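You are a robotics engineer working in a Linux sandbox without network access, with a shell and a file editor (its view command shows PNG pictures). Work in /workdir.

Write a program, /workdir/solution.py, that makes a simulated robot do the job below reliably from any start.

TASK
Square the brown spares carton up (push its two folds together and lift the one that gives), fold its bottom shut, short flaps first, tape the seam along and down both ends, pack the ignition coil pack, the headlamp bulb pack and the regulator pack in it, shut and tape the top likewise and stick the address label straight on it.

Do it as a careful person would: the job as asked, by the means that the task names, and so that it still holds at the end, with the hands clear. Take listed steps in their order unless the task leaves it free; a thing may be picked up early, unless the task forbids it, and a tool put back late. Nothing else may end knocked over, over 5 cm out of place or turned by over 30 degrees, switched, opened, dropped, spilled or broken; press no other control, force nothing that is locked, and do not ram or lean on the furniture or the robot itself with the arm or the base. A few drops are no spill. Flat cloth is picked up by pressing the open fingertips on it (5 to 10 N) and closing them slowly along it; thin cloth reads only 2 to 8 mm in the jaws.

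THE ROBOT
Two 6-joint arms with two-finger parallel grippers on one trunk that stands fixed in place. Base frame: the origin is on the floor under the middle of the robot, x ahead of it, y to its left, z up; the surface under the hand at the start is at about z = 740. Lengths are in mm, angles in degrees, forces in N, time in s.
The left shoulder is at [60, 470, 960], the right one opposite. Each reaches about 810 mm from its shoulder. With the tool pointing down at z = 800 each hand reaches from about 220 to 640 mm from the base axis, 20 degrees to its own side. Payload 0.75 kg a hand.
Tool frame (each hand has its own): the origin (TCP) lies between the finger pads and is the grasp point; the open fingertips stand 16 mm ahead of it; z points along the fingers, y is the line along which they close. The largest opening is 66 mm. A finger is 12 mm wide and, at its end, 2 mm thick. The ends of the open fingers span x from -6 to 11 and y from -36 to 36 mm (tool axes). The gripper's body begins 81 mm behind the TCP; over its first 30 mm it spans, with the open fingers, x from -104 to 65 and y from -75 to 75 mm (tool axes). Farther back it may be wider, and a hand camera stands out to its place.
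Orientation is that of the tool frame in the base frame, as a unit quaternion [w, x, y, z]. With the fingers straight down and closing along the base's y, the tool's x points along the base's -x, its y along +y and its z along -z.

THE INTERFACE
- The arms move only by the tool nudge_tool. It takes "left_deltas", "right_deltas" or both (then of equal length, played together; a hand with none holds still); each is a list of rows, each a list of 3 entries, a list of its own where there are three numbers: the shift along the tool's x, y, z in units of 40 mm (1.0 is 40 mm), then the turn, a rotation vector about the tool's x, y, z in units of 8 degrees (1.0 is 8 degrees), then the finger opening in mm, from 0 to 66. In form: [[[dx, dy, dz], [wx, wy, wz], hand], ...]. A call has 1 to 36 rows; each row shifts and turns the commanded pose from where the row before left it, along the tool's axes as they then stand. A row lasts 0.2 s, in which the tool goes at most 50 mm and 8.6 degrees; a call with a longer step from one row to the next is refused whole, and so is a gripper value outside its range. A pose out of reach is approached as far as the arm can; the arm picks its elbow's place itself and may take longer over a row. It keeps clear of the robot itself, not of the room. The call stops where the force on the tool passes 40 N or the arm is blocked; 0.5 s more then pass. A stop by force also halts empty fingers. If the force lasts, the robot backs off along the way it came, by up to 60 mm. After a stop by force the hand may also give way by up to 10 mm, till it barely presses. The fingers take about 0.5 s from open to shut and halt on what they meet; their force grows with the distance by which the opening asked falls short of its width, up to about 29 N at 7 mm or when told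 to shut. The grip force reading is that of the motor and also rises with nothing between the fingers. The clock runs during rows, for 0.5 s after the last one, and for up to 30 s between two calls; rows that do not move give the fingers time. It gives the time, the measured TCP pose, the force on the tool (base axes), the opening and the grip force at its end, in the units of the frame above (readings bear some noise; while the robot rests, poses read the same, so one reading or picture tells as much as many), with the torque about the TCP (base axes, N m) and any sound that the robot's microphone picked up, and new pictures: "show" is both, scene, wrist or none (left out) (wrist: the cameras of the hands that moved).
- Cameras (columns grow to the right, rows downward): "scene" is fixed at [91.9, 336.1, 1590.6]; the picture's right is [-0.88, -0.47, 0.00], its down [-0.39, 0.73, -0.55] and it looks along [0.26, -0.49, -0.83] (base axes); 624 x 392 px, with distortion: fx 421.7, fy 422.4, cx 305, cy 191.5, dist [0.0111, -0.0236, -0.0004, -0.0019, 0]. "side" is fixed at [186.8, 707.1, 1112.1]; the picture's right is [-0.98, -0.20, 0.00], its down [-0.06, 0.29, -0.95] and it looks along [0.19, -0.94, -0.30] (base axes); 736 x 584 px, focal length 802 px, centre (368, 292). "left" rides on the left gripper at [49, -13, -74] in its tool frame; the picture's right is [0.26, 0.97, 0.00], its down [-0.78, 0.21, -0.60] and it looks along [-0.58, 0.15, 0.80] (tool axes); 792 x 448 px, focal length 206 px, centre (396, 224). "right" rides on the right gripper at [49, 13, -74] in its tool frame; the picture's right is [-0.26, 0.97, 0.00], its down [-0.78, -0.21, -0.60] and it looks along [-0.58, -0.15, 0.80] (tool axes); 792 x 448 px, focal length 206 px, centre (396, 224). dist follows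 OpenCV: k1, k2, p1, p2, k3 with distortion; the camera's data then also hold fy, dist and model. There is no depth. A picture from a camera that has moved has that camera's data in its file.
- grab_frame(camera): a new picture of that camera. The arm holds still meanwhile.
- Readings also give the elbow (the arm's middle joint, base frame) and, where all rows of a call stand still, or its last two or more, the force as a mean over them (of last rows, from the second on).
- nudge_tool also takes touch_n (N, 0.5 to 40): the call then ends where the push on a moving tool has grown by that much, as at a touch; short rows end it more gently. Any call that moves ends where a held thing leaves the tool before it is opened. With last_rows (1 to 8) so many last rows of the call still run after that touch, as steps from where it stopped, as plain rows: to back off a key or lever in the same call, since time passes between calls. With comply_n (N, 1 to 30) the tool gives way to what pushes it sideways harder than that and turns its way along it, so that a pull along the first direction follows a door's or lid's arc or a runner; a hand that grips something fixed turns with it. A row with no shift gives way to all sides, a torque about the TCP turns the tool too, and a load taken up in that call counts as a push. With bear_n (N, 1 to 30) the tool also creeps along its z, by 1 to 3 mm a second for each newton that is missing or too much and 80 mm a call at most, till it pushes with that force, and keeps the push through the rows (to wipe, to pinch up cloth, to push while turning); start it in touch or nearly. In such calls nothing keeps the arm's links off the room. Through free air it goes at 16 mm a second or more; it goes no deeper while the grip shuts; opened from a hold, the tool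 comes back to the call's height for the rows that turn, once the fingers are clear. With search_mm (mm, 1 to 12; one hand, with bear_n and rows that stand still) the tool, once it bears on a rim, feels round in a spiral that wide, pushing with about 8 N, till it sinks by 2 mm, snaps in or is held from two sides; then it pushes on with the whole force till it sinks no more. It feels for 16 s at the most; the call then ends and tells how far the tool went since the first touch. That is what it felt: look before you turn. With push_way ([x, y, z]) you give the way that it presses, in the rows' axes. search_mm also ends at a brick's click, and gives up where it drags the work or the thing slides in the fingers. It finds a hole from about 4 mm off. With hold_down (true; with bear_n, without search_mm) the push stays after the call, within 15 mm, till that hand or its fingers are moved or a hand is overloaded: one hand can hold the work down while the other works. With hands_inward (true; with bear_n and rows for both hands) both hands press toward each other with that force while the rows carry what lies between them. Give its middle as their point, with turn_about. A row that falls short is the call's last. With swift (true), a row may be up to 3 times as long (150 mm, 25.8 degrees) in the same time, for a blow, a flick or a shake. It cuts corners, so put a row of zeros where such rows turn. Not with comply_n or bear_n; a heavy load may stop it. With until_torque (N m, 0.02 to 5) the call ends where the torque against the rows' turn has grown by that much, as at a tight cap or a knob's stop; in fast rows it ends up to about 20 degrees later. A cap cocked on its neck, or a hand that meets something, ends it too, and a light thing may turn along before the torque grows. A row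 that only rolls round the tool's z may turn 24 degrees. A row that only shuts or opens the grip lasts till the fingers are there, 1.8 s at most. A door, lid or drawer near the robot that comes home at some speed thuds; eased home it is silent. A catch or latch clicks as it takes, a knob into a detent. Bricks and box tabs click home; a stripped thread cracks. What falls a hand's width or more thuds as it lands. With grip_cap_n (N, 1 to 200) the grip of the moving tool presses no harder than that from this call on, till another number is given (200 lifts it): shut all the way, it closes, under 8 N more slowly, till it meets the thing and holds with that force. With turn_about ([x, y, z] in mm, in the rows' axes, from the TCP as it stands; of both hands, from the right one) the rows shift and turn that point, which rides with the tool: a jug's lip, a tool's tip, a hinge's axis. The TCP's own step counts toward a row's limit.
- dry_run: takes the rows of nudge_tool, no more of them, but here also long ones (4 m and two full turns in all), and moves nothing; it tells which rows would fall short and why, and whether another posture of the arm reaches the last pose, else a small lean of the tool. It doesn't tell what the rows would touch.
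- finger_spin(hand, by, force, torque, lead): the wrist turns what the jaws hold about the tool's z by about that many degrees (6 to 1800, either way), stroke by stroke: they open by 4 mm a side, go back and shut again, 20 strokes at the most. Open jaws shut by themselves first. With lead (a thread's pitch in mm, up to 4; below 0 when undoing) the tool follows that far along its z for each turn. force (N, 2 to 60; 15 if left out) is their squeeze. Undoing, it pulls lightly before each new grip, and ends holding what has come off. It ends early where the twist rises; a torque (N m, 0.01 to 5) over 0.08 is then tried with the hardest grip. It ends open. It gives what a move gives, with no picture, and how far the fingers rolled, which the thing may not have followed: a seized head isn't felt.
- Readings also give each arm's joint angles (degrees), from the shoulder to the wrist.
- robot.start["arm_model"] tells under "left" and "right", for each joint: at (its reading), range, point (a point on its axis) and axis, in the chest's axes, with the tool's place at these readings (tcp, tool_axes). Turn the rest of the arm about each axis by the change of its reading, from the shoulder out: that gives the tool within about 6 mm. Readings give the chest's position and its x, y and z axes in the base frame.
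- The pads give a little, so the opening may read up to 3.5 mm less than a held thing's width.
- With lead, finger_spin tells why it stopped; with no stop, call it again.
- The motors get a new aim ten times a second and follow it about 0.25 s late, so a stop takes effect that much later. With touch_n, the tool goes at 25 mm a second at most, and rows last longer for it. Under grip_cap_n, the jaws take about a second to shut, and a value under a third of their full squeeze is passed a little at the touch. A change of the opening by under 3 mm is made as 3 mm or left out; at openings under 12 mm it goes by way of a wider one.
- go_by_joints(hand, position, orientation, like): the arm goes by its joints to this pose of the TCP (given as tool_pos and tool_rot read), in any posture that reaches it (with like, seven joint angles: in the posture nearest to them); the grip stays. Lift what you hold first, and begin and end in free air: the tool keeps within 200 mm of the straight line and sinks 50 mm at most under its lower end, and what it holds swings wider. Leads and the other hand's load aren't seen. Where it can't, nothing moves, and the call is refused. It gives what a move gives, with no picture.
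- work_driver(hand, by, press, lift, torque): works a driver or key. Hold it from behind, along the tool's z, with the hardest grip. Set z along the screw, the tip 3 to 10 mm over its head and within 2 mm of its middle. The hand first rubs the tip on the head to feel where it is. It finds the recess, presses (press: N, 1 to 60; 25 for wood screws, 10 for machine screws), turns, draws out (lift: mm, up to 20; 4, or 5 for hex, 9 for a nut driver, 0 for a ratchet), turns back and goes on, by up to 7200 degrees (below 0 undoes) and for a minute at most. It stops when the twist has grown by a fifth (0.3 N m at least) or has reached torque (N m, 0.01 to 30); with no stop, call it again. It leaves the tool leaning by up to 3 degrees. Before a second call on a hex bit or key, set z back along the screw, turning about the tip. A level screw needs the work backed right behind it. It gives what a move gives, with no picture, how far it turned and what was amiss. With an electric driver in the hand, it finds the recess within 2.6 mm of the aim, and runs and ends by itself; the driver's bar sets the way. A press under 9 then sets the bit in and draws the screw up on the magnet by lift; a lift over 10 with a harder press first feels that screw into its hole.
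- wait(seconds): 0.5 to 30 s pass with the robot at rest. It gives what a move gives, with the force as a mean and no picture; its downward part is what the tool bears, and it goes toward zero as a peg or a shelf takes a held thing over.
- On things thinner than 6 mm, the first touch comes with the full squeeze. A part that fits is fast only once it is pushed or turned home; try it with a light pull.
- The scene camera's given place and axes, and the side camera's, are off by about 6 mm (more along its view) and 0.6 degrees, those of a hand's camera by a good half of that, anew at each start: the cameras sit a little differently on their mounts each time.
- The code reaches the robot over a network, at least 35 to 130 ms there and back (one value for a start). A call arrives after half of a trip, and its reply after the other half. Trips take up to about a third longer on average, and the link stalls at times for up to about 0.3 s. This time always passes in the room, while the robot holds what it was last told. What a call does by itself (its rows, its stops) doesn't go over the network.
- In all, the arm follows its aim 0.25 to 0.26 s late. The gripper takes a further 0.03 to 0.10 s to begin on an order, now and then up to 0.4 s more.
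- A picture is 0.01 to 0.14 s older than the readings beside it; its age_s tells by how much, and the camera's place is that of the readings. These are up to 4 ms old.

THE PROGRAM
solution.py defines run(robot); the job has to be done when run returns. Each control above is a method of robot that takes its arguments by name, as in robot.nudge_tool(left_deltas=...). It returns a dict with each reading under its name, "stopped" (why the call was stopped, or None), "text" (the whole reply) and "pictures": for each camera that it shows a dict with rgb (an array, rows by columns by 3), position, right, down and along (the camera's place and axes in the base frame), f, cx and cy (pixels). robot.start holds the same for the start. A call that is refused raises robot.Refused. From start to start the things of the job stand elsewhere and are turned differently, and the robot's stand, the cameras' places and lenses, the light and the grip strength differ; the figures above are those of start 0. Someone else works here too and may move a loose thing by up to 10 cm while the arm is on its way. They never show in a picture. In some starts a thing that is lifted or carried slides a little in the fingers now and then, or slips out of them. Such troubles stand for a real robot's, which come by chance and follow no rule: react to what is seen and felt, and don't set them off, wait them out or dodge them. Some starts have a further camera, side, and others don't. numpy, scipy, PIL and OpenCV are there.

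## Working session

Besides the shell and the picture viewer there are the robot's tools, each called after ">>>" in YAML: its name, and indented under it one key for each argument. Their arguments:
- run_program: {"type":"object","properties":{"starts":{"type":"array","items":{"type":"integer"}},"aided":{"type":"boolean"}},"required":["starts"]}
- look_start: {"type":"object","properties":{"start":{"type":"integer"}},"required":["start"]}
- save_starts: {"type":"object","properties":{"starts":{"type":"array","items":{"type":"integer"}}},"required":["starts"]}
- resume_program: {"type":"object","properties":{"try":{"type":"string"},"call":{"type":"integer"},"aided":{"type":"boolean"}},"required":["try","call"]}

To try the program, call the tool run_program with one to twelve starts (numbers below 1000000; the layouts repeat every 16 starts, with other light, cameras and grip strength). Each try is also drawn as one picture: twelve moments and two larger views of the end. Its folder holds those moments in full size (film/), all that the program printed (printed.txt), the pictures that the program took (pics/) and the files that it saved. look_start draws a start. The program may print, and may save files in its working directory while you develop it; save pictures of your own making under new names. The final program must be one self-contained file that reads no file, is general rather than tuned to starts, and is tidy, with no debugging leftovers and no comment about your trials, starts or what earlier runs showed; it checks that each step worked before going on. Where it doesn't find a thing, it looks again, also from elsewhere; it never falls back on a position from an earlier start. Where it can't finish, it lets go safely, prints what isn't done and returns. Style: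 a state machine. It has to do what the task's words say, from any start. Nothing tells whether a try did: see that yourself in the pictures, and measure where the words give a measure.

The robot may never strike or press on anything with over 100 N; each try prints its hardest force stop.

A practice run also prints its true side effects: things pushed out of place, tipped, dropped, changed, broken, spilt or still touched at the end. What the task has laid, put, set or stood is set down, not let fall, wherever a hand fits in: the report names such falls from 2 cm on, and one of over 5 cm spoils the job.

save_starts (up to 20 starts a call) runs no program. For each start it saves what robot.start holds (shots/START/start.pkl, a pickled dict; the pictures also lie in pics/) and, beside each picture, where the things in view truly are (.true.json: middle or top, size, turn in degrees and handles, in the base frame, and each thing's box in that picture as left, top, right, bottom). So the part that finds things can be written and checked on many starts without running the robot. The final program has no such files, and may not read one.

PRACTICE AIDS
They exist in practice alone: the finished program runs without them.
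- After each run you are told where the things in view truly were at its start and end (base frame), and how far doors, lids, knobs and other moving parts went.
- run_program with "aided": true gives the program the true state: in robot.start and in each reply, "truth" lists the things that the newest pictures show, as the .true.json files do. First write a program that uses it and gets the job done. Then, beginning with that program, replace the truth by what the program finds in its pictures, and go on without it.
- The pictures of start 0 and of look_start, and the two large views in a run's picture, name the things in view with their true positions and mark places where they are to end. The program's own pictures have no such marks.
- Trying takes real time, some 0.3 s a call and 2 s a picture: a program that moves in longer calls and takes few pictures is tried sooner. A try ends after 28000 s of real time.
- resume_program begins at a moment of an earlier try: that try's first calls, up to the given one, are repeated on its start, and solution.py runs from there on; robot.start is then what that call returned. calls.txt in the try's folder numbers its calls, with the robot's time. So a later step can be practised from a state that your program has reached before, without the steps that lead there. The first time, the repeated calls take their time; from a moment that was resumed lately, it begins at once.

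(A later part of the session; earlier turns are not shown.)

View /workdir/v/m.png

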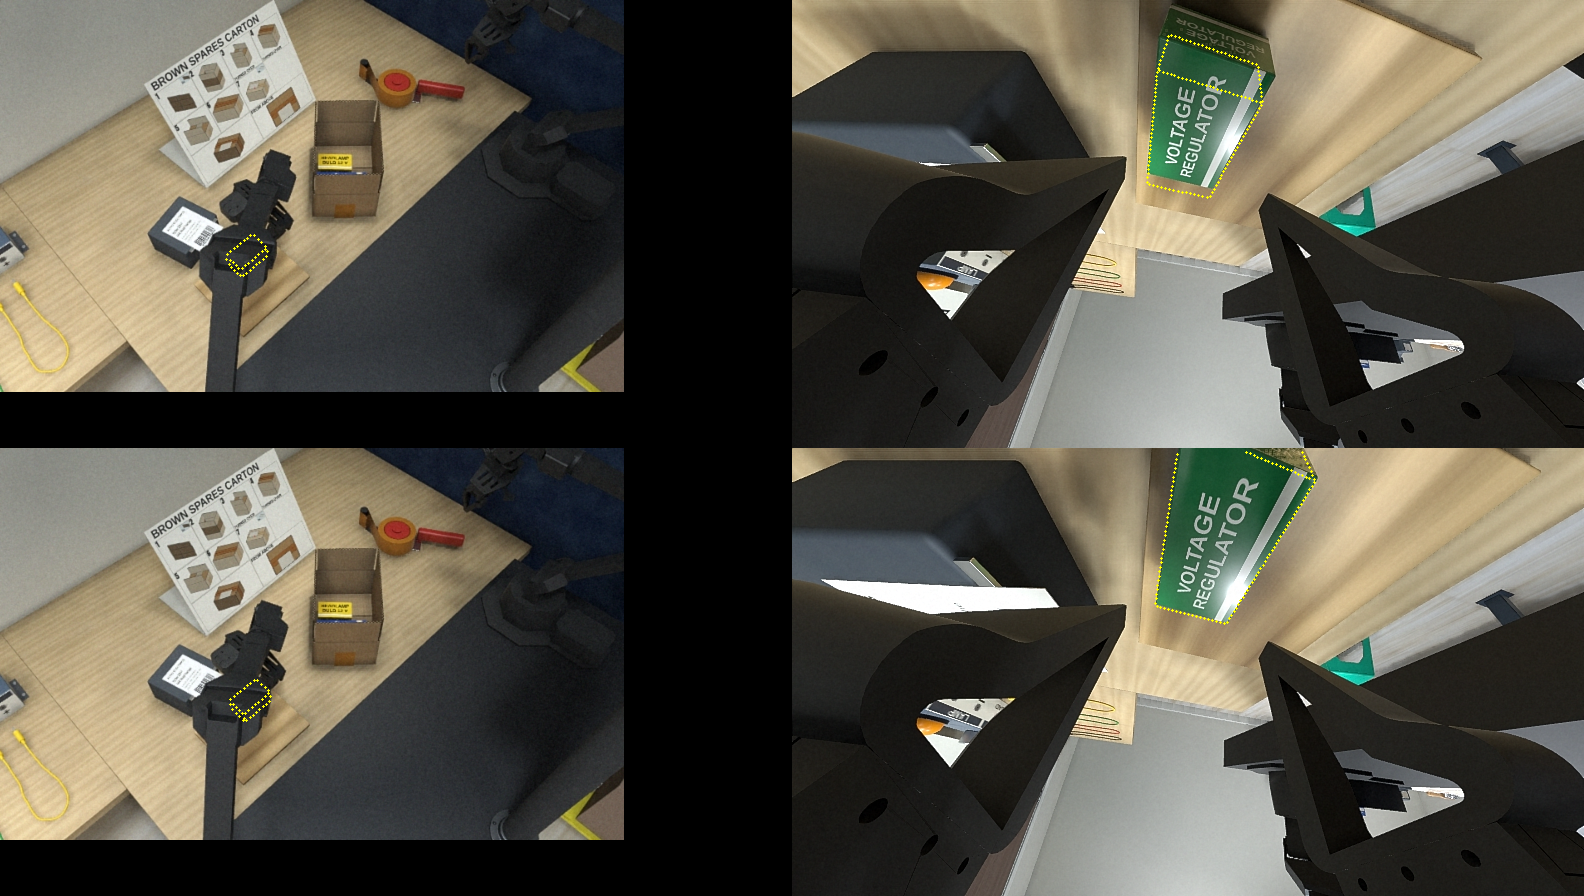

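```bash
cd /workdir && sed -n 1,45p runs/104_start26/log.txt | cut -c1-220; echo ------22; sed -n 46,60p runs/104_start22/log.txt | cut -c1-200; grep -n "T w\|T f0" runs/104_start22/printed.txt | cut -c1-160; for s in 14 23 24; do echo ---- $s; awk '/== pack/{f=1} /== spread/{f=0} f' runs/104_start$s/log.txt | cut -c1-170; done; python3 -c "import black" ; python3 -c "import yapf"; python3 -c "import autopep8"
```

```text
== survey call 0 t=0 real=0
   cal flat:467 -288 -94 gun:525 -556 -11 label:567 105 10 1:372 107 14 2:355 -9 -76 3:442 13 -76 | 83 54 57 78 67 63 48 66 39 80 59 | q 0 -1 1 3 -2 -1 , 2 0 0 -6 0 -1
== draw_near call 16 t=39 real=62
goal [ 375.  -297.8  -93.6] 0.34086013852689234
   found 22 [465.6, -284.9, -94.0] [1.  0.8] 0.75
   T  c 353 -299 746 l -101/-0 hz 0.00 th 2 B 0/0/0/0 T 0/0/0/0 | l e 2 -1 -1 f -1 0 0 g66 r e -1 0 1 f 0 0 -1 g66
== square call 25 t=73 real=99
   found 30 [354.3, -303.9, -101.6] [1.2 0.9] 0.64
plan -6.182419193227155 70 30 33
== draw_near call 27 t=76 real=103
goal [ 385.  -283.9 -101.6] -7.749513660045611
   found 34 [354.0, -300.7, -101.8] [1.  0.8] 0.71
   T  c 409 -270 746 l -99/-0 hz 0.00 th 2 B 0/0/0/0 T 0/0/-/0 | l e -1 1 -3 f 0 0 1 g66 r e 2 -3 -2 f -1 1 2 g66
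== square call 37 t=93 real=123
   found 42 [410.0, -273.6, -99.3] [1.1 0.8] 0.6
plan -17.838645227923394 30 20 0
== draw_near call 39 t=96 real=127
goal [ 365.  -313.6  -99.3] -8.031252923063105
   found 46 [411.3, -273.1, -99.5] [0.9 0.8] 0.74
   T  c 340 -330 746 l -91/-0 hz -0.00 th 2 B 0/0/0/0 T 0/0/0/0 | l e -2 1 -2 f 0 1 0 g66 r e 1 -1 1 f 0 0 -2 g66
== square call 49 t=114 real=146
   found 54 [341.4, -331.9, -90.7] [1.1 0.8] 0.55
plan -3.8739394185508225 40 30 33
== draw_near call 51 t=118 real=150
goal [ 365.  -291.9  -90.7] 4.943773715861493
   found 58 [340.4, -331.9, -90.7] [1.  0.8] 0.66
   T  c 385 -266 746 l -92/-0 hz 0.00 th 2 B 0/0/0/0 T 0/0/-/0 | l e -2 1 -3 f 0 1 1 g66 r e -1 0 -2 f 0 0 2 g66
== square call 61 t=135 real=170
   found 66 [386.0, -268.3, -91.9] [1.2 0.8] 0.67
plan -11.28238185176167 20 0 0
== draw_near call 63 t=139 real=174
goal [ 385.  -298.3  -91.9] 1.6046885943100726
   found 70 [385.0, -267.2, -92.0] [1.  0.8] 0.74
   T  c 385 -314 746 l -87/-0 hz 0.00 th 2 B 0/0/0/0 T 0/0/0/- | l e 1 2 -1 f 0 0 0 g66 r e 0 -2 -1 f 0 0 0 g66
== square call 73 t=156 real=192
   found 78 [384.9, -315.4, -87.2] [1.2 0.8] 0.63
plan -4.507400737744866 40 30 33
== draw_near call 75 t=159 real=196
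goal [ 365.  -275.4  -87.2] 8.803896324194788
   found 82 [384.8, -315.6, -87.2] [1.  0.8] 0.73
   T  c 364 -256 746 l -87/-0 hz 0.00 th 2 B 0/0/0/0 T 0/0/0/- | l e 1 2 -3 f -1 2 1 g66 r e -1 0 -1 f -1 0 2 g66
== square call 85 t=177 real=218
   found 90 [364.9, -258.9, -87.2] [1.2 0.8] 0.57
plan 9.602465145785459 70 30 33
   T  c 364 -256 746 l -87/-0 hz 0.00 th 2 B 0/0/0/0 T -/0/0/- | l e 0 -3 3 f 0 1 -5 g0 r e -2 -1 -2 f 0 0 -1 g66
------22
== long_flaps call 120 t=186 real=241
   found 125 [354.9, -170.3, -42.5, 88.5, 1.9, -1.2, 93.3, 98.3] [1.  1.2] 0.67
   T  c 357 -167 866 l -43/-0 hz -1.00 th 87 B 0/-1/94/92 T 0/1/0/- | l e 3 2 0 f 0 -1 -1 g66 r e 3 -4 1 f -2 1 0 g66
   T lo c 357 -168 866 l -43/-0 hz -1.00 th 87 B 18/15/94/92 T 0/1/0/- | l e 0 1 1 f -2 -11 -3 g65 r e 0 1 0 f 2 1 0 g66
   T lo c 358 -168 866 l -43/-0 hz -1.00 th 87 B 28/24/94/92 T 0/1/0/- | l e 2 2 2 f -2 -9 -6 g65 r e 0 0 0 f 2 2 -2 g66
   T lo c 358 -168 866 l -43/-0 hz -1.00 th 87 B 39/40/94/92 T 0/1/0/- | l e 0 0 2 f -1 -10 -6 g65 r e 0 1 0 f 2 1 -2 g66
   T lo c 358 -168 866 l -43/0 hz -1.00 th 87 B 58/72/94/92 T 0/1/0/0 | l e -3 1 -7 f 0 -6 -5 g66 r e 0 1 0 f 2 2 -5 g66
   T lo c 358 -168 866 l -43/-0 hz -1.00 th 87 B 89/90/94/92 T 0/1/0/- | l e 0 0 1 f 0 1 -8 g66 r e -1 -1 -1 f 1 1 -6 g66
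   found 147 [354.8, -169.1, -42.8, 89.4, 46.7, 46.0, 91.8, 98.2] [1.  1.1] 0.68
   T  c 358 -168 866 l -43/-0 hz -1.00 th 87 B 44/47/93/92 T 1/1/0/- | l e 2 2 -4 f 0 0 1 g66 r e -1 -2 -2 f 0 1 1 g66
== take_gun call 144 t=201 real=269
   found 151 [480.2, -511.0, 31.5] [1.2 1.2] 0.79
   T  c 358 -168 866 l -43/-0 hz -1.00 th 87 B 44/47/93/92 T -/1/0/- | l e 2 2 -1 f 0 -1 0 g66 r e -1 3 -3 f -1 -2 0 g50
   T  c 358 -168 866 l -43/-0 hz -1.00 th 87 B 44/47/93/92 T -/1/0/- | l e 3 2 1 f 1 -2 -1 g66 r e 2 2 0 f -2 -1 1 g22
   T g1 c 358 -168 866 l -43/-0 hz -1.00 th 87 ro 413 -57 -119 gt 0 -2 0 B 44/47/93/92 T -/1/0/- | l e 3 2 2 f 1 -3 -1 g66 r e -2 0 -3 f -1 0 4 g22
---- 14
== pack call 332 t=421 real=568
relay left 14 381 249 180 770 0 0 [15.  0. 20.] 330 30 0 761 0 0
   found 335 [380.6, 248.5, 180.1] [1.  1.1] 0.8
   T k0 c 380 -184 792 l 134/0 hz 1.00 th 87 B -/-/-/- T 0/1/0/0 | l e 0 -1 0 f 0 1 0 g61 r e -2 -1 1 f 1 -1 -1 g30
   T  c 379 -184 792 l 134/0 hz 1.00 th 87 B -/-/-/92 T 0/-/0/0 | l e 0 -1 -1 f 0 0 0 g44 r e -2 -1 0 f 0 -1 0 g30
  STOP 344 stopped in row 4 (left hand): the held thing left the tool; the commanded pose is now the measured one
pack: what was held has left the fingers
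   T tr2 c 380 -184 792 l 134/-0 hz 1.00 th 87 B -/90/-/- T 0/1/0/0 | l e 0 0 0 f 0 0 -2 g26 r e -3 -1 0 f 0 0 1 g30
== recover call 344 t=436 real=587
== find_pack call 352 t=442 real=591
   inside 0.0
tumbled 380 250 0 772 1 5 > 380 250 0 772 -1 -1 [125.  45.  42.] 0.84 ['336 140 -90', '426 140 -90']
== pack call 361 t=466 real=609
relay left 14 380 250 180 770 0 0 [15.  0. 20.] 330 30 0 761 0 0
   found 365 [380.0, 249.0, 180.0] [1.  1.1] 0.79
   T k0 c 380 -184 792 l 134/0 hz 1.00 th 87 B -/-/-/- T 0/1/0/0 | l e 1 0 2 f 1 0 -2 g61 r e 1 1 0 f -1 0 1 g66
   T  c 379 -184 792 l 134/0 hz 1.00 th 87 B -/-/-/92 T 0/-/0/0 | l e -2 1 -2 f 0 0 1 g44 r e 2 1 0 f -1 0 0 g66
   held 376 [15.7 -0.4 22.3] 0.62
   T k2 c 379 -184 792 l 134/-0 hz 1.00 th 87 B 90/90/90/92 T 0/1/-/0 | l e 2 2 0 f -1 -1 -4 g44 r e 2 1 1 f -1 0 -1 g66
== pack call 381 t=498 real=643
   found 384 [330.4, 34.1, -0.2] [1.4 1.1] 0.91
   T k0 c 379 -184 792 l 134/0 hz 1.00 th 87 B -/90/-/92 T 0/1/0/0 | l e -2 1 0 f 0 2 0 g54 r e -4 0 -8 f 0 -1 2 g61
   T  c 379 -184 792 l 134/0 hz 1.00 th 87 B -/90/-/92 T 0/1/0/0 | l e -3 1 -1 f 0 2 1 g54 r e -2 0 -2 f -1 -1 1 g44
== stow call 393 t=511 real=655
   held 395 [20.  13.6 15.8] 0.87
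   found 398 [379.5, -184.9, -47.2, 93.7, 0.4, 4.2, -2.1, -5.8] [1.1 1.4] 0.4
   found 402 [380.3, -184.0, -45.8, 91.5, -0.7, 0.4, 2.3, -5.5] [0.8 0.8] 0.49
   T k1 c 380 -184 792 l 134/0 hz 1.00 th 87 B 90/90/90/92 T 0/1/0/0 | l e -4 0 0 f 1 1 -1 g54 r e -2 -4 2 f 0 -1 -1 g44
   T k3 c 380 -184 792 l 134/0 hz 1.00 th 87 B 90/90/90/92 T 0/1/0/0 | l e -4 0 -1 f 1 1 0 g54 r e 1 0 0 f 0 0 0 g44
   T k2 c 378 -184 793 l 135/-0 hz 1.00 th 87 B 90/90/90/91 T 0/0/0/0 | l e -4 0 -1 f 1 0 0 g54 r e 3 3 6 f 0 0 -8 g44
   T k4 c 377 -185 792 l 135/0 hz 1.00 th 87 B 90/90/-/90 T 0/0/0/0 | l e -5 0 -1 f 1 0 1 g54 r e 0 -3 -2 f -1 -1 2 g54
   inside 0.129
== pack call 417 t=543 real=700
relay left 15 336 140 -90 772 0 0 [15.  0. 20.] 330 50 0 762 0 0
   found 423 [336.2, 141.2, -89.9] [1.1 1. ] 0.93
   T k0 c 377 -185 792 l 135/0 hz 1.00 th 87 B -/90/-/90 T 0/0/0/0 | l e -1 0 -1 f 0 0 1 g60 r e -4 -1 -1 f 0 -1 1 g54
   T  c 377 -185 792 l 135/0 hz 1.00 th 87 B -/90/-/90 T 0/0/0/0 | l e 0 0 -1 f 0 0 1 g44 r e -5 -1 -2 f 1 -1 1 g54
   held 434 [15.9 -0.3 20.4] 0.8
   T k2 c 377 -185 792 l 135/-0 hz 1.00 th 87 B 90/90/-/90 T 0/0/-/0 | l e 0 1 0 f 0 0 -4 g44 r e -5 -1 -3 f 0 -1 2 g54
== pack call 439 t=568 real=727
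   found 442 [333.7, 51.4, -0.0] [1.  1.1] 0.81
   T k0 c 377 -185 792 l 135/0 hz 1.00 th 87 B -/90/-/90 T 0/0/0/0 | l e -4 0 0 f 1 2 -1 g54 r e -2 0 -2 f 0 1 -1 g61
   T  c 377 -185 792 l 135/0 hz 1.00 th 87 B -/90/-/90 T 0/0/0/0 | l e -5 0 -1 f 1 2 1 g54 r e 1 0 -1 f 0 1 0 g44
== stow call 451 t=581 real=740
   held 453 [22.2 -1.5 -1.9] 0.79
   found 456 [376.5, -180.9, -47.2, 94.2, -0.2, 2.8, -1.1, -7.9] [1.3 1.5] 0.41
   T k1 c 377 -185 792 l 135/-0 hz 1.00 th 87 B 90/90/90/- T 0/0/0/0 | l e -5 0 -1 f 0 2 1 g54 r e -1 -2 0 f -1 -1 1 g44
   T k3 c 377 -185 792 l 135/0 hz 1.00 th 87 B 90/90/90/90 T 0/0/0/0 | l e -5 0 -2 f 1 2 1 g54 r e 0 2 1 f 1 0 -1 g44
   T k2 c 377 -185 792 l 135/0 hz 1.00 th 87 B 90/90/90/90 T 0/0/0/- | l e -6 0 -2 f 1 2 2 g54 r e 0 2 2 f 3 0 -7 g44
   T k4 c 374 -185 792 l 135/-0 hz 1.00 th 87 B 90/90/90/- T -1/0/0/0 | l e -6 0 -2 f 0 2 2 g54 r e 1 -1 -3 f 0 1 2 g54
   inside 0.071
== pack call 470 t=601 real=769
relay left 13 426 140 -90 767 0 0 [15.  0. 20.] 430 30 260 758 0 0
   found 476 [426.2, 140.4, -89.8] [1.1 1. ] 0.91
   T k0 c 374 -184 792 l 135/0 hz 1.00 th 87 B -/90/-/90 T -1/0/0/0 | l e 0 -2 -2 f 1 0 0 g66 r e -2 -1 -2 f -1 -1 2 g54
   T  c 374 -184 792 l 135/0 hz 1.00 th 87 B -/90/-/90 T -1/0/0/0 | l e 1 -3 0 f -1 2 1 g49 r e -3 -1 -2 f -1 0 2 g54
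   held 487 [14.9  2.5 18.8] 0.74
   T k2 c 374 -184 792 l 135/-0 hz 1.00 th 87 B 90/90/90/90 T -/0/-/0 | l e 1 0 0 f 0 -1 -4 g49 r e -3 -1 -3 f -1 0 3 g54
== pack call 492 t=624 real=795
   found 495 [435.6, 45.0, 439.8] [1.1 1.1] 0.57
   T k0 c 374 -184 792 l 135/-0 hz 1.00 th 87 B -/90/-/- T -1/0/0/0 | l e -4 3 -1 f -1 2 1 g59 r e -5 2 -6 f 0 -2 3 g66
== pack call 493 t=629 real=800
   found 500 [432.9, 32.0, 439.8] [1.1 1.1] 0.79
   T k0 c 374 -184 792 l 135/-0 hz 1.00 th 87 B -/90/-/- T -1/0/0/0 | l e -3 1 -3 f 0 1 2 g59 r e -2 1 -4 f 0 0 1 g66
== pack call 498 t=632 real=804
   found 505 [433.0, 32.9, 440.0] [1.1 1.1] 0.73
   T k0 c 374 -184 792 l 135/-0 hz 1.00 th 87 B -/90/-/- T -1/0/0/0 | l e -1 2 -2 f 0 0 2 g59 r e 2 -3 -4 f 0 0 1 g66
   T  c 374 -184 792 l 135/-0 hz 1.00 th 87 B -/90/-/- T -1/0/0/0 | l e 0 1 0 f 0 0 0 g59 r e -1 0 -2 f 0 -1 1 g49
== stow call 514 t=642 real=814
   held 516 [19.2 -0.5 13.7] 0.72
   found 519 [374.8, -181.8, -46.0, 92.7, -0.5, 2.0, -1.8, -7.0] [1.2 1.3] 0.48
   T k1 c 374 -184 792 l 135/0 hz 1.00 th 87 B 90/90/-/90 T -1/0/0/0 | l e 0 1 0 f 0 0 -1 g59 r e 3 -3 1 f -1 -1 0 g49
   T k3 c 374 -184 792 l 135/0 hz 1.00 th 87 B 90/90/-/90 T -1/0/0/0 | l e 0 1 1 f 0 0 -1 g59 r e 0 -2 1 f -1 0 0 g49
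   T k2 c 374 -184 792 l 135/-0 hz 1.00 th 87 B 90/90/90/90 T -1/0/-/0 | l e 0 1 1 f 0 0 -1 g59 r e -3 -1 -2 f 0 -1 -1 g49
   T k4 c 374 -184 792 l 135/0 hz 1.00 th 87 B 90/90/90/90 T -1/0/0/0 | l e 0 1 1 f 1 0 -2 g59 r e -1 -2 -3 f -1 0 3 g59
   inside 0.106
== pack call 533 t=660 real=839
---- 23
== pack call 294 t=404 real=532
relay left 14 333 195 262 770 0 0 [15.  0. 20.] 350 50 20 761 0 0
   found 297 [333.6, 196.2, 262.9] [1.1 1.1] 0.87
   T k0 c 383 -182 792 l 133/0 hz 1.00 th 87 B -/-/-/94 T 0/0/0/0 | l e 2 0 2 f 1 0 -3 g60 r e -4 -1 0 f 1 -1 0 g31
   T  c 383 -182 792 l 133/0 hz 1.00 th 87 B -/90/-/94 T 0/0/0/0 | l e 0 1 -2 f -1 1 2 g44 r e -4 -1 -1 f 0 -1 1 g31
   held 308 [14.9  0.2 21.8] 0.62
   T k2 c 383 -182 792 l 133/-0 hz 1.00 th 87 B 90/90/91/94 T 0/0/-/0 | l e 1 1 0 f -1 0 -3 g44 r e -5 -1 -2 f 0 0 2 g31
== pack call 313 t=430 real=560
   found 316 [351.5, 53.1, 19.8] [1.4 1.1] 0.9
   T k0 c 383 -182 792 l 133/-0 hz 1.00 th 87 B 90/90/-/94 T 0/0/-/0 | l e -2 0 -1 f -2 3 2 g54 r e -2 -1 -5 f 0 0 1 g60
   T  c 383 -182 792 l 133/-0 hz 1.00 th 87 B 90/90/91/94 T -/0/-/0 | l e -2 0 -2 f -2 3 3 g54 r e 2 1 0 f 0 1 -1 g44
== stow call 325 t=442 real=572
   held 327 [19.7 17.4 14.1] 0.85
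   found 330 [381.4, -181.2, -46.2, 92.5, 2.0, 4.8, -1.6, -2.0] [1.  1.2] 0.5
   T k1 c 383 -182 792 l 133/0 hz 1.00 th 87 ro 192 -14 -71 gt -11 106 -8 B -/90/91/94 T 0/0/0/0 | l e -2 0 -3 f -2 3 3 g54 r e -3 0 0 f 0 -2 1 g44
   T k3 c 383 -182 792 l 133/0 hz 1.00 th 87 ro 192 -14 -72 gt -11 107 -8 B -/90/91/94 T 0/0/0/0 | l e -2 0 -3 f -2 3 4 g54 r e 0 2 0 f 1 0 0 g44
   T k2 c 384 -182 792 l 133/0 hz 1.00 th 87 ro 192 -14 -72 gt -10 98 -8 B 90/90/91/92 T 0/-1/0/0 | l e -3 0 -3 f -2 3 4 g54 r e 1 3 4 f 1 -1 -7 g44
   T k4 c 383 -182 792 l 133/0 hz 1.00 th 87 B 90/90/-/90 T 0/0/0/0 | l e -3 0 -3 f -3 3 5 g54 r e -2 0 -3 f 0 -2 3 g54
   inside 0.114
== pack call 344 t=461 real=600
relay left 14 435 137 -7 772 0 0 [15.  0. 20.] 330 50 0 762 0 0
   found 350 [435.8, 136.9, -7.0] [1.  1.1] 0.88
   T k0 c 383 -182 792 l 133/0 hz 1.00 th 87 B -/90/-/90 T 0/0/0/0 | l e 1 4 -2 f -1 0 1 g62 r e -2 -2 -2 f -1 -1 2 g54
   T  c 383 -182 792 l 133/0 hz 1.00 th 87 B -/90/-/90 T 0/0/0/0 | l e 1 1 -1 f -1 1 2 g44 r e -3 -2 -2 f -2 -1 3 g54
   held 361 [15.5 -0.6 19.5] 0.87
   T k2 c 383 -182 792 l 133/-0 hz 1.00 th 87 B 90/90/91/90 T 0/0/-/0 | l e 1 1 -1 f -2 1 -1 g44 r e -3 -3 -3 f -2 -1 4 g54
== pack call 366 t=483 real=623
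   found 369 [331.1, 52.9, -0.7] [1.  1.1] 0.93
   T k0 c 383 -182 792 l 133/-0 hz 1.00 th 87 B 90/90/91/90 T 0/0/-/0 | l e -2 0 0 f 0 3 0 g54 r e -4 1 -2 f 1 0 0 g62
   T  c 383 -182 792 l 133/-0 hz 1.00 th 87 B 90/90/91/90 T 0/0/-/0 | l e -2 0 -1 f -1 3 1 g54 r e 0 1 -1 f 0 1 0 g44
== stow call 378 t=497 real=635
   held 380 [19.8 -0.6 13.3] 0.71
   found 383 [380.4, -181.7, -46.2, 93.3, 0.8, 1.3, -2.2, -4.9] [1.2 1.4] 0.52
   T k1 c 383 -182 792 l 133/-0 hz 1.00 th 87 B 90/90/91/- T 0/0/0/0 | l e -3 0 -1 f 0 3 1 g54 r e -1 -1 1 f 0 -1 0 g44
   T k3 c 383 -182 792 l 133/0 hz 1.00 th 87 B 90/90/91/90 T 0/0/0/0 | l e -3 1 -2 f 0 3 2 g54 r e 0 1 -1 f -1 -2 2 g44
   T k2 c 383 -182 792 l 133/0 hz 1.00 th 87 B 90/90/91/90 T 0/0/0/- | l e -3 1 -2 f 0 3 2 g54 r e 0 1 1 f -1 -1 -3 g44
   T k4 c 381 -179 792 l 133/-0 hz 1.00 th 87 B 90/90/90/- T 0/0/0/0 | l e -3 1 -2 f 0 3 2 g54 r e -1 0 -5 f 0 0 4 g54
   inside 0.073
== pack call 397 t=517 real=662
relay left 13 446 226 -8 767 0 0 [15.  0. 20.] 410 50 260 758 0 0
   found 403 [448.3, 226.4, -7.2] [1.  1.1] 0.85
   T k0 c 381 -179 792 l 133/0 hz 1.00 th 87 B -/-/-/90 T 0/0/0/0 | l e 0 4 -1 f -1 0 1 g66 r e -2 0 -1 f -1 0 1 g54
   T  c 381 -179 792 l 133/0 hz 1.00 th 87 B -/-/-/90 T 0/0/0/0 | l e -1 0 -2 f -2 0 2 g49 r e -2 0 -2 f 0 0 2 g54
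   held 414 [15.2 -1.8 20.9] 0.84
   T k2 c 381 -179 792 l 133/-0 hz 1.00 th 87 B 90/90/90/90 T -/0/-/0 | l e 1 0 0 f 0 -1 -3 g49 r e -3 0 -2 f -1 -1 3 g54
== pack call 419 t=541 real=689
   found 422 [414.2, 66.1, 440.6] [1.1 1.1] 0.59
   T k0 c 381 -179 792 l 133/-0 hz 1.00 th 87 B -/90/90/- T 0/0/0/0 | l e -2 1 1 f 0 1 -1 g59 r e -3 2 -5 f 1 0 1 g66
== pack call 420 t=546 real=695
   found 427 [413.3, 60.2, 440.7] [1.1 1.1] 0.6
   T k0 c 381 -179 792 l 133/-0 hz 1.00 th 87 B -/90/90/- T 0/0/0/0 | l e -1 0 -2 f -1 0 2 g59 r e 0 0 -4 f 0 1 1 g66
   T  c 381 -179 792 l 133/-0 hz 1.00 th 87 B -/90/90/- T 0/0/0/0 | l e 0 0 -1 f 0 1 0 g59 r e 1 0 -2 f -2 -3 2 g49
== stow call 436 t=556 real=704
   held 438 [19.7  2.8 14.1] 0.58
   found 441 [379.2, -177.8, -46.5, 93.1, 1.9, -2.2, -4.0, -5.2] [1.1 1.2] 0.5
   T k1 c 381 -179 792 l 133/-0 hz 1.00 th 87 B 90/90/90/- T 0/0/0/0 | l e -1 0 0 f 0 1 -1 g59 r e 0 -2 3 f -1 0 -1 g49
   T k3 c 381 -179 792 l 133/0 hz 1.00 th 87 B 90/90/-/90 T 0/0/0/0 | l e 0 0 1 f 1 1 -2 g59 r e 0 0 1 f 1 1 -2 g49
   T k2 c 381 -179 792 l 133/0 hz 1.00 th 87 B 90/90/90/90 T 0/0/0/0 | l e 0 0 1 f 1 1 -2 g59 r e 0 -2 -2 f 0 1 -2 g49
   T k4 c 381 -179 792 l 133/0 hz 1.00 th 87 B 90/90/-/90 T 0/0/0/0 | l e 0 0 1 f 2 1 -3 g59 r e 1 -2 -1 f 1 2 0 g59
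   inside 0.092
== pack call 455 t=575 real=731
---- 24
== pack call 305 t=413 real=552
relay left 13 369 239 -6 770 0 0 [25.  0. 20.] 330 30 0 761 0 0
   found 308 [349.0, 239.7, -5.5] [1.4 1. ] 0.78
   T k0 c 370 -181 792 l 134/-0 hz 1.00 th 87 B -/-/-/- T 0/1/0/0 | l e -1 0 -1 f -2 2 3 g61 r e -2 -1 1 f 1 -1 -1 g30
== pack call 306 t=420 real=561
relay left 13 349 240 174 770 0 0 [25.  0. 20.] 330 30 0 761 0 0
   found 313 [355.5, 234.7, 173.9] [1.4 1. ] 0.75
   T k0 c 370 -181 792 l 134/-0 hz 1.00 th 87 B -/-/-/- T 0/1/0/0 | l e 0 -1 1 f 0 1 0 g61 r e -1 -1 -1 f -1 0 1 g30
   T  c 370 -181 792 l 134/0 hz 1.00 th 87 B -/-/-/93 T 0/-/0/0 | l e -1 3 -3 f 0 -1 1 g45 r e 0 -1 0 f -1 0 1 g30
   held 324 [28.5 -0.1 19.1] 0.79
   T k2 c 370 -181 792 l 134/-0 hz 1.00 th 87 B 90/90/91/93 T -/1/-/0 | l e 1 1 0 f -1 0 -5 g45 r e 0 -1 0 f 0 0 0 g30
== pack call 329 t=451 real=593
   found 332 [336.8, 36.5, -1.4] [1.4 1.1] 0.92
   T k0 c 370 -181 792 l 134/0 hz 1.00 th 87 B -/90/-/93 T 0/1/0/0 | l e -3 0 0 f 0 2 1 g54 r e -2 0 -4 f 1 1 0 g61
   T  c 370 -181 792 l 134/-0 hz 1.00 th 87 B -/90/91/93 T 0/1/-/0 | l e -4 -1 -2 f 0 2 2 g54 r e -2 0 -4 f -1 -1 2 g45
== stow call 341 t=464 real=605
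   held 343 [19.  14.9 15.1] 0.9
   found 346 [378.2, -179.3, -46.2, 93.0, -0.7, 3.7, -0.3, -7.8] [1.1 1.3] 0.42
   T k1 c 371 -181 792 l 134/-0 hz 1.00 th 87 B -/90/91/93 T 0/1/0/0 | l e -4 0 -2 f 0 2 2 g54 r e -1 -3 -1 f -1 -2 2 g45
   T k3 c 371 -181 792 l 134/-0 hz 1.00 th 87 B -/90/91/93 T 0/1/0/0 | l e -4 0 -2 f 0 2 3 g54 r e 0 0 1 f 0 0 -1 g45
   T k2 c 370 -181 793 l 134/-0 hz 1.00 th 87 B 90/90/91/93 T 0/1/0/0 | l e -5 0 -2 f 0 2 3 g54 r e 3 3 6 f 0 1 -10 g45
   T k4 c 370 -181 792 l 134/0 hz 1.00 th 87 B 90/90/-/90 T 0/1/0/0 | l e -5 0 -2 f 0 2 3 g54 r e -1 1 0 f 1 -1 0 g54
   inside 0.129
== pack call 360 t=484 real=633
   found 366 [298.8, 140.5, 83.0] [1.1 1. ] 0.79
   T k0 c 370 -181 792 l 134/-0 hz 1.00 th 87 B -/90/91/- T 0/1/0/0 | l e -1 2 -2 f -1 0 3 g54 r e -4 0 -1 f 1 2 -1 g61
   T  c 370 -181 792 l 134/-0 hz 1.00 th 87 B -/-/91/- T 0/1/0/0 | l e -1 1 -1 f -1 1 2 g54 r e 1 -2 -5 f 0 0 2 g44
== stow call 375 t=495 real=644
   held 377 [19.4 -3.3 14.4] 0.67
   found 380 [375.5, -177.9, -45.9, 91.7, 1.5, 2.4, -0.3, -8.8] [1.2 1.4] 0.41
   T k1 c 370 -181 792 l 134/-0 hz 1.00 th 87 B 90/90/91/- T 0/1/0/0 | l e 0 1 -1 f -1 1 1 g54 r e -2 -2 1 f 0 -1 0 g44
   T k3 c 370 -181 792 l 134/0 hz 1.00 th 87 B 90/90/91/90 T 0/1/0/0 | l e 0 1 -1 f -1 1 1 g54 r e -2 1 2 f 2 0 -2 g44
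   T k2 c 370 -181 792 l 134/0 hz 1.00 th 87 B 90/90/91/90 T 0/1/0/- | l e 0 1 0 f 0 1 0 g54 r e 2 -1 4 f 2 3 -9 g44
   T k4 c 367 -181 792 l 134/-0 hz 1.00 th 87 B 90/90/90/- T 0/1/0/0 | l e 0 1 0 f 0 1 0 g54 r e -2 0 -1 f 1 1 0 g54
   inside 0.06
== pack call 394 t=516 real=672
relay left 15 388 127 264 767 0 0 [25.  0. 20.] 310 110 60 767 0 0
   found 400 [387.4, 127.6, 263.7] [1.1 1. ] 0.8
   T k0 c 366 -181 792 l 134/0 hz 1.00 th 87 B -/90/-/90 T 0/1/0/0 | l e -1 0 -1 f 1 -1 1 g66 r e -3 -2 1 f 1 0 -1 g54
   T  c 366 -181 792 l 134/0 hz 1.00 th 87 B -/90/-/90 T 0/1/0/0 | l e 0 0 -1 f 0 1 1 g49 r e -4 -2 0 f 1 0 0 g54
   held 411 [26.4 -1.6 19.9] 0.96
   T k2 c 366 -181 792 l 133/0 hz 1.00 th 87 B 90/90/-/90 T 0/1/-/0 | l e 2 -2 0 f -1 1 -4 g49 r e -4 -2 -1 f 2 0 1 g54
== pack call 416 t=543 real=701
   found 419 [319.4, 115.8, 58.7] [1.1 1. ] 0.93
   T k0 c 366 -181 792 l 134/0 hz 1.00 th 87 B -/-/-/- T 0/1/0/0 | l e -2 -1 0 f -1 2 1 g59 r e -3 0 -5 f 1 2 0 g66
   T  c 367 -181 792 l 134/-0 hz 1.00 th 87 B -/-/90/- T 0/1/0/0 | l e -3 0 0 f -1 2 1 g59 r e 0 0 -3 f 0 -1 1 g49
== stow call 428 t=557 real=714
   held 430 [19.1 -1.8 12. ] 0.81
   found 433 [372.3, -177.6, -46.7, 92.5, -0.8, 2.0, -0.5, -8.3] [1.1 1.3] 0.48
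   T k1 c 366 -181 792 l 134/0 hz 1.00 th 87 B 90/90/-/90 T 0/1/0/0 | l e -3 0 -1 f -1 2 2 g59 r e -2 -1 1 f 0 -1 1 g49
   T k3 c 366 -181 792 l 134/0 hz 1.00 th 87 B 90/90/-/90 T 0/1/0/0 | l e -3 0 -1 f -1 2 2 g59 r e 1 0 0 f -1 0 1 g49
   T k2 c 366 -181 792 l 134/-0 hz 1.00 th 87 B 90/90/90/90 T 0/1/-/0 | l e -3 0 -1 f -1 2 2 g59 r e -1 -1 -2 f -1 0 -1 g49
   T k4 c 366 -181 792 l 134/-0 hz 1.00 th 87 B 90/90/90/90 T -1/1/0/0 | l e -3 0 -1 f -1 2 2 g59 r e -1 1 -3 f -1 -2 3 g59
   inside 0.122
== pack call 447 t=576 real=740Traceback (most recent call last):
  File "<string>", line 1, in <module>
    import black
ModuleNotFoundError: No module named 'black'
Traceback (most recent call last):
  File "<string>", line 1, in <module>
    import yapf
ModuleNotFoundError: No module named 'yapf'
Traceback (most recent call last):
  File "<string>", line 1, in <module>
    import autopep8
ModuleNotFoundError: No module named 'autopep8'
```

```bash
cd /workdir && cat exp/tr.py src/devlog.py sm.sh; ls runs/104_start26 | grep -v "pkl\|png" ; cat ed.py; cat mock.py
```

```text
def parts(th):
    c,s=np.cos(th),np.sin(th); d=V(c,s,0); n=V(s,-c,0)
    W={'front':-75*d-1.75*Y,'back':75*d+1.75*Y,'left':-110*X-1.75*n,'right':110*X+1.75*n}; P={}
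    for k,w in W.items():
        P['carton' if k=='front' else f'carton {k} wall']=w; h=50.5 if k in('front','back') else 47
        P[f'carton {k} top flap']=w+Z*h; P[f'carton {k} bottom flap']=w-Z*h
    return P
def truthbox(T):
    """centre, axes (length: to right wall, width: to back wall, height: to top), wall angle"""
    th=[t['now'] if 'back' not in n else 180-t['now'] for n,t in T.items() if n.endswith('wall')]; th=np.radians(th[0] if th else 90)
    P=parts(th); a=[];b=[]
    for n,t in T.items():
        if n in P: a.append(P[n]); b.append(t['pivot'] if 'flap' in n else t['centre'])
    a=np.array(a);b=np.array(b,float); best=None
    for sg in (1,-1):
        aa=a*[1,1,sg]; R,e=Rot.align_vectors(b-b.mean(0),aa-aa.mean(0))[:2]
        if best is None or e<best[0]-1e-6: best=(e,R.as_matrix()*[1,1,sg],b.mean(0)-R.apply(aa.mean(0)))
    return best[2],best[1],np.degrees(th)
def box(A,name=None,quiet=False):
    T={}
    for cam in ('side','scene'): A.pic(cam,name and name+cam[1]); T.update(A.truth)
    A.truth=T; c,R,th=truthbox(T)
    if not quiet: print('BOX',name,c,'l',np.round(R[:,0],2).tolist(),'h',np.round(R[:,2],2).tolist(),'th',round(th,1)); A.tell('flap')
    return c,R,th
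_LOG=open('log.txt','w') if os.path.basename(os.getcwd())!='workdir' else None
_print=print
def print(*a,**k): _print(*a,**k,file=_LOG,flush=True)
#!/bin/bash
# sm.sh run : summary per start
for d in /workdir/runs/$1_*; do echo "#${d##*/} $(grep '^==' $d/log.txt | awk '{print $2}' | tr '\n' ' ' | sed -E 's/short_flaps crease_short crease_short long_flaps/FOLD/g; s/take_gun aim_gun hold_flaps tape tape_on cut put_gun/TAPE/g; s/survey draw_near square upend place_box/ERECT/; s/swing flip shift_box place_box/TURN/; s/pack/p/g; s/take_label lay_label press_label/LABEL/')"
grep -E '^[a-z_]+: |Error|not done' $d/log.txt | cut -c1-130
[ -n "$2" ] && grep -E 'T t[01567]|snap' $d/log.txt | sed -E 's/.*T (t[0-9]).* ro ([-0-9 ]*) gt .*/\1 \2/; s/ *>> [0-9]* heard: //' | tr '\n' ';' && echo; done
calls.txt
film
log.txt
pics
printed.txt
solution.py
def sub(f,*pairs):
    f='/workdir/src/'+f; s=open(f).read()
    for a,b in zip(pairs[::2],pairs[1::2]):
        assert a in s,(f,a); s=s.replace(a,b)
    open(f,'w').write(s)
"""mock.py run state-index state [n states] [patch]: run the states kinematically, to catch errors and reach failures"""
import sys,re,glob,pickle
src=''.join(open(f'src/{n}.py').read() for n in('head','kin','see','arms'))
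job=''.join(open(f).read() for f in sorted(glob.glob('src/j?.py')))
exec(compile(src+job.replace('raise Trouble(','warn(').replace("if b==8 and","if 0 and"),'all','exec')); LINES=(src+job).split('\n')
def I(v): return ' '.join(str(int(round(x))) for x in v)
def warn(m): print('   warn:',m)
d=pickle.load(open(glob.glob(f'runs/{sys.argv[1]}*/job.pkl')[0],'rb')); j,a,r,n,T,_=pickle.loads(list(d.values())[int(sys.argv[2])])
class Fake:
    n=0; rows=0; start=a['now']; Refused=KeyError
    def nudge_tool(s,**k):
        A=JOB.arms; now=dict(A.now,stopped=None,text='snap'); s.n+=1; s.rows+=max(len(v) for a,v in k.items() if 'deltas' in a)+2.5
        for h in SIDE:
            if h+'_deltas' in k:
                q=ikn(h,*A.goal[h],A.joints(h))-JOB.rig.zeros(h)[:6]; p,R=fk(h,q); now.update({h+'_tool_pos':p,h+'_tool_rot':R2q(R),h+'_joint angles':np.insert(q,2,0),h+'_finger_gap':A.gap[h] or 22})
        return now
    def wait(s,**k): return JOB.arms.now
JOB=Job(Fake()); JOB.__dict__.update(j); JOB.arms.__dict__.update(a); JOB.rig.__dict__.update(r); JOB.state=sys.argv[3]
JOB.unpacked=[Pack(*k) if isinstance(k,tuple) else Pack(k,PACKS[k],None).resting(JOB.places[k],JOB.level(JOB.places[k])) for k in JOB.unpacked]
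if not isinstance(JOB.gun_rest,tuple): JOB.gun_rest=None
Job.tell=lambda *a:None; Job.view=lambda *a:type('v',(),{'shows':lambda s,k,p:np.ones(p.shape[:-1])})(); Job.locate=lambda s,w,m,g,*a,**k:np.array(g[0],float); Job.find_gun_in_hand=lambda s:True; Job.find_held=lambda s,*a:a[-1]
_c=Arms.commands; LEAST={}
def commands(s,h,path):
    out=_c(s,h,path); q=s.joints(h)
    for w in path: n=ikn(h,*w[:2],q); LEAST[h]=min(LEAST.get(h,99),margin(n)); LEAST['jump']=max(LEAST.get('jump',0),np.abs(n-q).max()); q=n
    LEAST['stand']=min(LEAST.get('stand',99),clearance(STAND,[w[:2] for w in path])); return out
Arms.commands=commands
if len(sys.argv)>5: exec(sys.argv[5])
import traceback
try:
    for i in range(int(sys.argv[4]) if len(sys.argv)>4 else 1):
        st=JOB.state; LEAST.clear(); JOB.state=getattr(JOB,st)(); print(st,'calls',JOB.robot.n,'t',round(JOB.robot.rows*.2),{k:round(v) for k,v in LEAST.items()})
        if not JOB.state: break
except Exception as e:
    for f in traceback.extract_tb(e.__traceback__)[1:]: print(f.name,'|',LINES[f.lineno-1].strip()[:130] if f.filename=='all' else '')
    print(repr(e))
```

```bash
cd /workdir && for d in runs/10[0-4]_*; do awk -v d=${d##*/} '/^goal/{g=$0; getline a; getline b; print d, g, "|", a, "|", substr(b,1,45)}' $d/log.txt; done | cut -c1-170; echo; for d in runs/10[0-4]_*; do awk -v d=${d##*/} '/^== swing/{getline a; getline b; getline c; print d, substr(b,7,26), "->", substr(c,7,26), substr(c,index(c,"|"))}' $d/log.txt; done | cut -c1-170
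```

```text
100_start2 goal [ 385.  -194.6  -96.7] 9.025075815190684 |    found 22 [400.1, -172.9, -97.7] [1.  0.9] 0.78 |    T  c 390 -193 746 l -97/0 hz -0.00 th 2 B 
101_start4 goal [ 425.  -121.4  -80.9] 9.418933885845234 |    found 22 [433.5, -130.3, -82.0] [1.  0.9] 0.67 |    T  c 433 -136 746 l -81/0 hz 0.00 th 2 B 0
101_start5 goal [ 375.  -208.1  -85.5] 9.832073070346098 |    found 22 [461.5, -195.9, -86.1] [1.  0.8] 0.64 |    T  c 390 -209 746 l -89/0 hz -0.00 th 2 B 
101_start7 goal [ 385.  -197.8  -87.6] 9.813222157465601 |    found 22 [448.5, -196.4, -88.1] [1.  0.9] 0.71 |    T  c 391 -197 746 l -90/0 hz 0.00 th 2 B 0
102_start13 goal [ 395.  -235.5  -79.4] 8.675973041012066 |    found 22 [479.5, -225.2, -80.5] [1. 1.] 0.6 |    T  c 427 -238 746 l -84/0 hz 0.00 th 2 B 0
102_start13 goal [ 365.  -277.7  -83.3] 9.643965558069226 |    found 34 [425.8, -234.0, -84.5] [1.  0.9] 0.6 |    T  c 389 -265 746 l -83/0 hz 0.00 th 2 B 0
102_start13 goal [ 365.  -273.1  -82.9] 9.643965558069226 |    found 46 [388.3, -261.4, -83.6] [1. 1.] 0.59 |    T  c 374 -273 746 l -85/0 hz -0.00 th 2 B 
102_start14 goal [ 385.  -212.1  -85. ] 9.187234246606883 |    found 22 [464.0, -209.4, -85.6] [1.  0.9] 0.68 |    T  c 397 -217 746 l -89/0 hz -0.00 th 2 B 
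102_start15 goal [ 425.  -200.   -96.1] 9.502150519261779 |    found 22 [441.4, -218.5, -97.1] [1.  0.9] 0.71 |    T  c 440 -214 746 l -97/0 hz 0.00 th 2 B 0
102_start15 goal [ 425.  -214.5  -96.6] 9.55603134855254 |    found 34 [436.8, -211.4, -97.7] [1.  0.9] 0.74 |    T  c 434 -216 746 l -98/0 hz 0.00 th 2 B 0
102_start2 goal [ 385.  -194.3  -96.7] 9.028264458854096 |    found 22 [399.6, -172.7, -97.5] [1.  0.9] 0.79 |    T  c 393 -192 746 l -97/0 hz 0.00 th 2 B 0
102_start9 goal [ 405.  -222.1  -79.2] 9.11194422329802 |    found 22 [508.3, -220.9, -80.0] [1.  0.9] 0.66 |    T  c 442 -226 746 l -85/0 hz -0.00 th 2 B 
102_start9 goal [ 435.  -206.5  -84.2] 9.436165284650743 |    found 34 [448.7, -223.3, -85.2] [1.  0.9] 0.7 |    T  c 435 -213 746 l -87/0 hz -0.00 th 2 B 
103_start13 goal [ 395.  -235.9  -79.5] 8.801225146504638 |    found 22 [480.2, -225.1, -80.3] [1.  0.9] 0.6 |    T  c 403 -237 746 l -85/0 hz -0.00 th 2 B 
103_start14 goal [ 385.  -211.2  -85. ] 9.114250152388356 |    found 22 [464.4, -209.3, -85.6] [1.  0.9] 0.67 |    T  c 357 -217 746 l -77/0 hz -0.00 th 2 B 
103_start20 goal [ 425.  -122.6  -81.1] 9.418933885845234 |    found 22 [434.4, -129.9, -81.6] [1.  0.8] 0.71 |    T  c 424 -130 746 l -81/0 hz -0.00 th 2 B 
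103_start21 goal [ 375.  -210.   -85.3] 9.675331447032411 |    found 22 [462.0, -196.9, -85.7] [0.9 0.8] 0.65 |    T  c 355 -213 746 l -91/0 hz -0.00 th 2 B 
103_start23 goal [ 385. -200.  -87.] 9.409138035161838 |    found 22 [445.9, -197.2, -87.4] [1.  0.9] 0.69 |    T  c 377 -203 746 l -90/0 hz 0.00 th 2 B 0
104_start14 goal [ 385.  -211.3  -85. ] 9.176103148689398 |    found 22 [466.3, -209.8, -86.0] [1.  0.9] 0.67 |    T  c 342 -216 746 l -85/0 hz -0.00 th 2 B 
104_start20 goal [ 425.  -123.7  -81.2] 9.418933885845234 |    found 22 [434.9, -130.9, -81.7] [1.  0.9] 0.7 |    T  c 417 -127 746 l -82/0 hz 0.00 th 2 B 0
104_start21 goal [ 375.  -209.6  -85.2] 9.617823742901756 |    found 22 [461.2, -196.2, -85.7] [0.9 0.8] 0.64 |    T  c 354 -213 746 l -90/0 hz -0.00 th 2 B 
104_start23 goal [ 385. -199.  -87.] 9.4511129573803 |    found 22 [447.2, -197.4, -87.5] [1.  0.9] 0.67 |    T  c 374 -202 746 l -92/0 hz 0.00 th 2 B 0
104_start26 goal [ 375.  -297.8  -93.6] 0.34086013852689234 |    found 22 [465.6, -284.9, -94.0] [1.  0.8] 0.75 |    T  c 353 -299 746 l -101/-0 hz 0.00 th 2 B
104_start26 goal [ 385.  -283.9 -101.6] -7.749513660045611 |    found 34 [354.0, -300.7, -101.8] [1.  0.8] 0.71 |    T  c 409 -270 746 l -99/-0 hz 0.00 th 2 B 
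104_start26 goal [ 365.  -313.6  -99.3] -8.031252923063105 |    found 46 [411.3, -273.1, -99.5] [0.9 0.8] 0.74 |    T  c 340 -330 746 l -91/-0 hz -0.00 th 2 B
104_start26 goal [ 365.  -291.9  -90.7] 4.943773715861493 |    found 58 [340.4, -331.9, -90.7] [1.  0.8] 0.66 |    T  c 385 -266 746 l -92/-0 hz 0.00 th 2 B 
104_start26 goal [ 385.  -298.3  -91.9] 1.6046885943100726 |    found 70 [385.0, -267.2, -92.0] [1.  0.8] 0.74 |    T  c 385 -314 746 l -87/-0 hz 0.00 th 2 B 
104_start26 goal [ 365.  -275.4  -87.2] 8.803896324194788 |    found 82 [384.8, -315.6, -87.2] [1.  0.8] 0.73 |    T  c 364 -256 746 l -87/-0 hz 0.00 th 2 B 

100_start1 c 333 -180 866 l -46/-0 hz ->  c 387 -182 866 l -10/-0 h | l e 18 7 1 f -5 -5 -7 g0 r e 4 -8 0 f 2 5 -9 g0
100_start2 c 333 -181 866 l -43/0 hz  ->  c 388 -182 865 l -6/0 hz  | l e 6 4 -2 f -1 -5 -7 g0 r e 1 -6 -2 f 3 4 -7 g0
100_start3 c 327 -185 866 l -43/-0 hz ->  c 381 -184 865 l -4/-0 hz | l e 6 4 -3 f 0 -8 -7 g0 r e 3 -8 -2 f 2 4 -6 g0
101_start0 c 352 -170 866 l -45/-0 hz ->  c 391 -178 866 l -7/0 hz  | l e 12 5 1 f -2 -7 -7 g0 r e 3 -7 0 f 1 3 -6 g0
101_start3 c 335 -190 866 l -43/-0 hz ->  c 385 -182 866 l -6/-0 hz | l e 9 6 0 f -1 -7 -8 g0 r e 4 -8 -2 f 1 4 -5 g0
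101_start4 c 355 -188 866 l -44/-0 hz ->  c 387 -81 865 l -4/-0 hz  | l e 7 9 0 f 1 -9 -10 g0 r e 0 -1 -2 f 0 2 -4 g0
101_start5 c 350 -178 866 l -45/0 hz  ->  c 391 -135 866 l -6/0 hz  | l e 12 7 2 f -2 -8 -9 g0 r e 3 -7 0 f 2 6 -7 g0
101_start6 c 349 -166 866 l -45/0 hz  ->  c 392 -171 866 l -12/-0 h | l e -8 -6 1 f 1 -1 -5 g0 r e -1 -3 -1 f 3 2 -6 g0
101_start7 c 344 -180 866 l -45/-0 hz ->  c 390 -123 866 l -5/0 hz  | l e 6 7 0 f 0 -7 -10 g0 r e 3 -3 -1 f 2 3 -6 g0
101_start8 c 343 -185 866 l -44/-0 hz ->  c 387 -186 866 l -7/0 hz  | l e 8 4 -1 f -1 -7 -7 g0 r e 4 -9 -2 f -1 3 -4 g0
102_start11 c 360 -185 866 l -45/-0 hz ->  c 384 -178 866 l -3/-0 hz | l e 10 4 1 f -2 -7 -7 g0 r e 6 -8 -1 f 0 4 -6 g0
102_start14 c 340 -162 866 l -43/0 hz  ->  c 389 -170 866 l -2/-0 hz | l e 11 5 -1 f -3 -5 -6 g0 r e 7 -8 0 f 1 4 -7 g0
102_start15 c 348 -180 866 l -42/0 hz  ->  c 390 -150 866 l -1/0 hz  | l e 5 5 -1 f -1 -7 -8 g0 r e 5 -8 -2 f 2 5 -6 g0
102_start19 c 344 -180 866 l -41/0 hz  ->  c 383 -184 866 l -2/-0 hz | l e 7 5 -1 f -1 -7 -7 g0 r e 4 -7 -2 f 1 3 -5 g0
102_start2 c 358 -185 866 l -41/0 hz  ->  c 389 -183 866 l -3/0 hz  | l e 8 4 0 f -2 -6 -7 g0 r e 3 -9 -2 f 1 5 -6 g0
102_start9 c 345 -179 866 l -42/-0 hz ->  c 379 -185 866 l -10/0 hz | l e 11 4 1 f -2 -6 -7 g0 r e 2 -6 -2 f 0 2 -5 g0
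104_start12 c 358 -181 866 l -46/0 hz  ->  c 392 -181 866 l -4/-0 hz | l e 7 6 0 f -3 -6 -8 g0 r e 4 -8 -2 f 0 3 -5 g0
104_start14 c 353 -181 866 l -43/0 hz  ->  c 386 -170 866 l -0/0 hz  | l e 7 4 0 f -2 -7 -7 g0 r e 6 -7 0 f 2 5 -8 g0
104_start20 c 363 -188 866 l -46/0 hz  ->  c 385 -84 866 l 0/0 hz -1 | l e 8 6 2 f 0 -8 -10 g0 r e 2 -4 -2 f 2 4 -6 g0
104_start21 c 360 -179 866 l -42/0 hz  ->  c 388 -134 866 l -1/0 hz  | l e 8 6 2 f -1 -10 -10 g0 r e 2 -6 0 f 2 5 -7 g0
104_start22 c 357 -169 866 l -43/-0 hz ->  c 382 -183 866 l -12/-0 h | l e 9 4 1 f -2 -6 -7 g0 r e 2 -5 -1 f 1 2 -6 g0
104_start22 c 382 -182 866 l -12/-0 hz ->  c 382 -182 866 l -12/-0 h | l e 13 6 2 f -3 -8 -8 g0 r e 0 -2 0 f 0 2 -5 g0
104_start22 c 337 -177 866 l -14/-0 hz ->  c 386 -179 866 l 3/0 hz - | l e 1 0 2 f 3 -4 -7 g0 r e 1 -2 -1 f 2 1 -5 g0
104_start23 c 350 -172 866 l -44/-0 hz ->  c 390 -126 866 l -2/-0 hz | l e 5 5 -1 f -2 -5 -8 g0 r e 4 -7 0 f 2 4 -7 g0
104_start24 c 356 -183 866 l -44/-0 hz ->  c 386 -180 866 l -5/-0 hz | l e 14 7 4 f -4 -6 -9 g0 r e 6 -9 1 f 1 5 -8 g0
104_start26 c 342 -220 866 l -43/-0 hz ->  c 386 -183 866 l -2/0 hz  | l e 7 5 0 f -2 -5 -8 g0 r e 3 -8 -1 f 3 6 -7 g0
```

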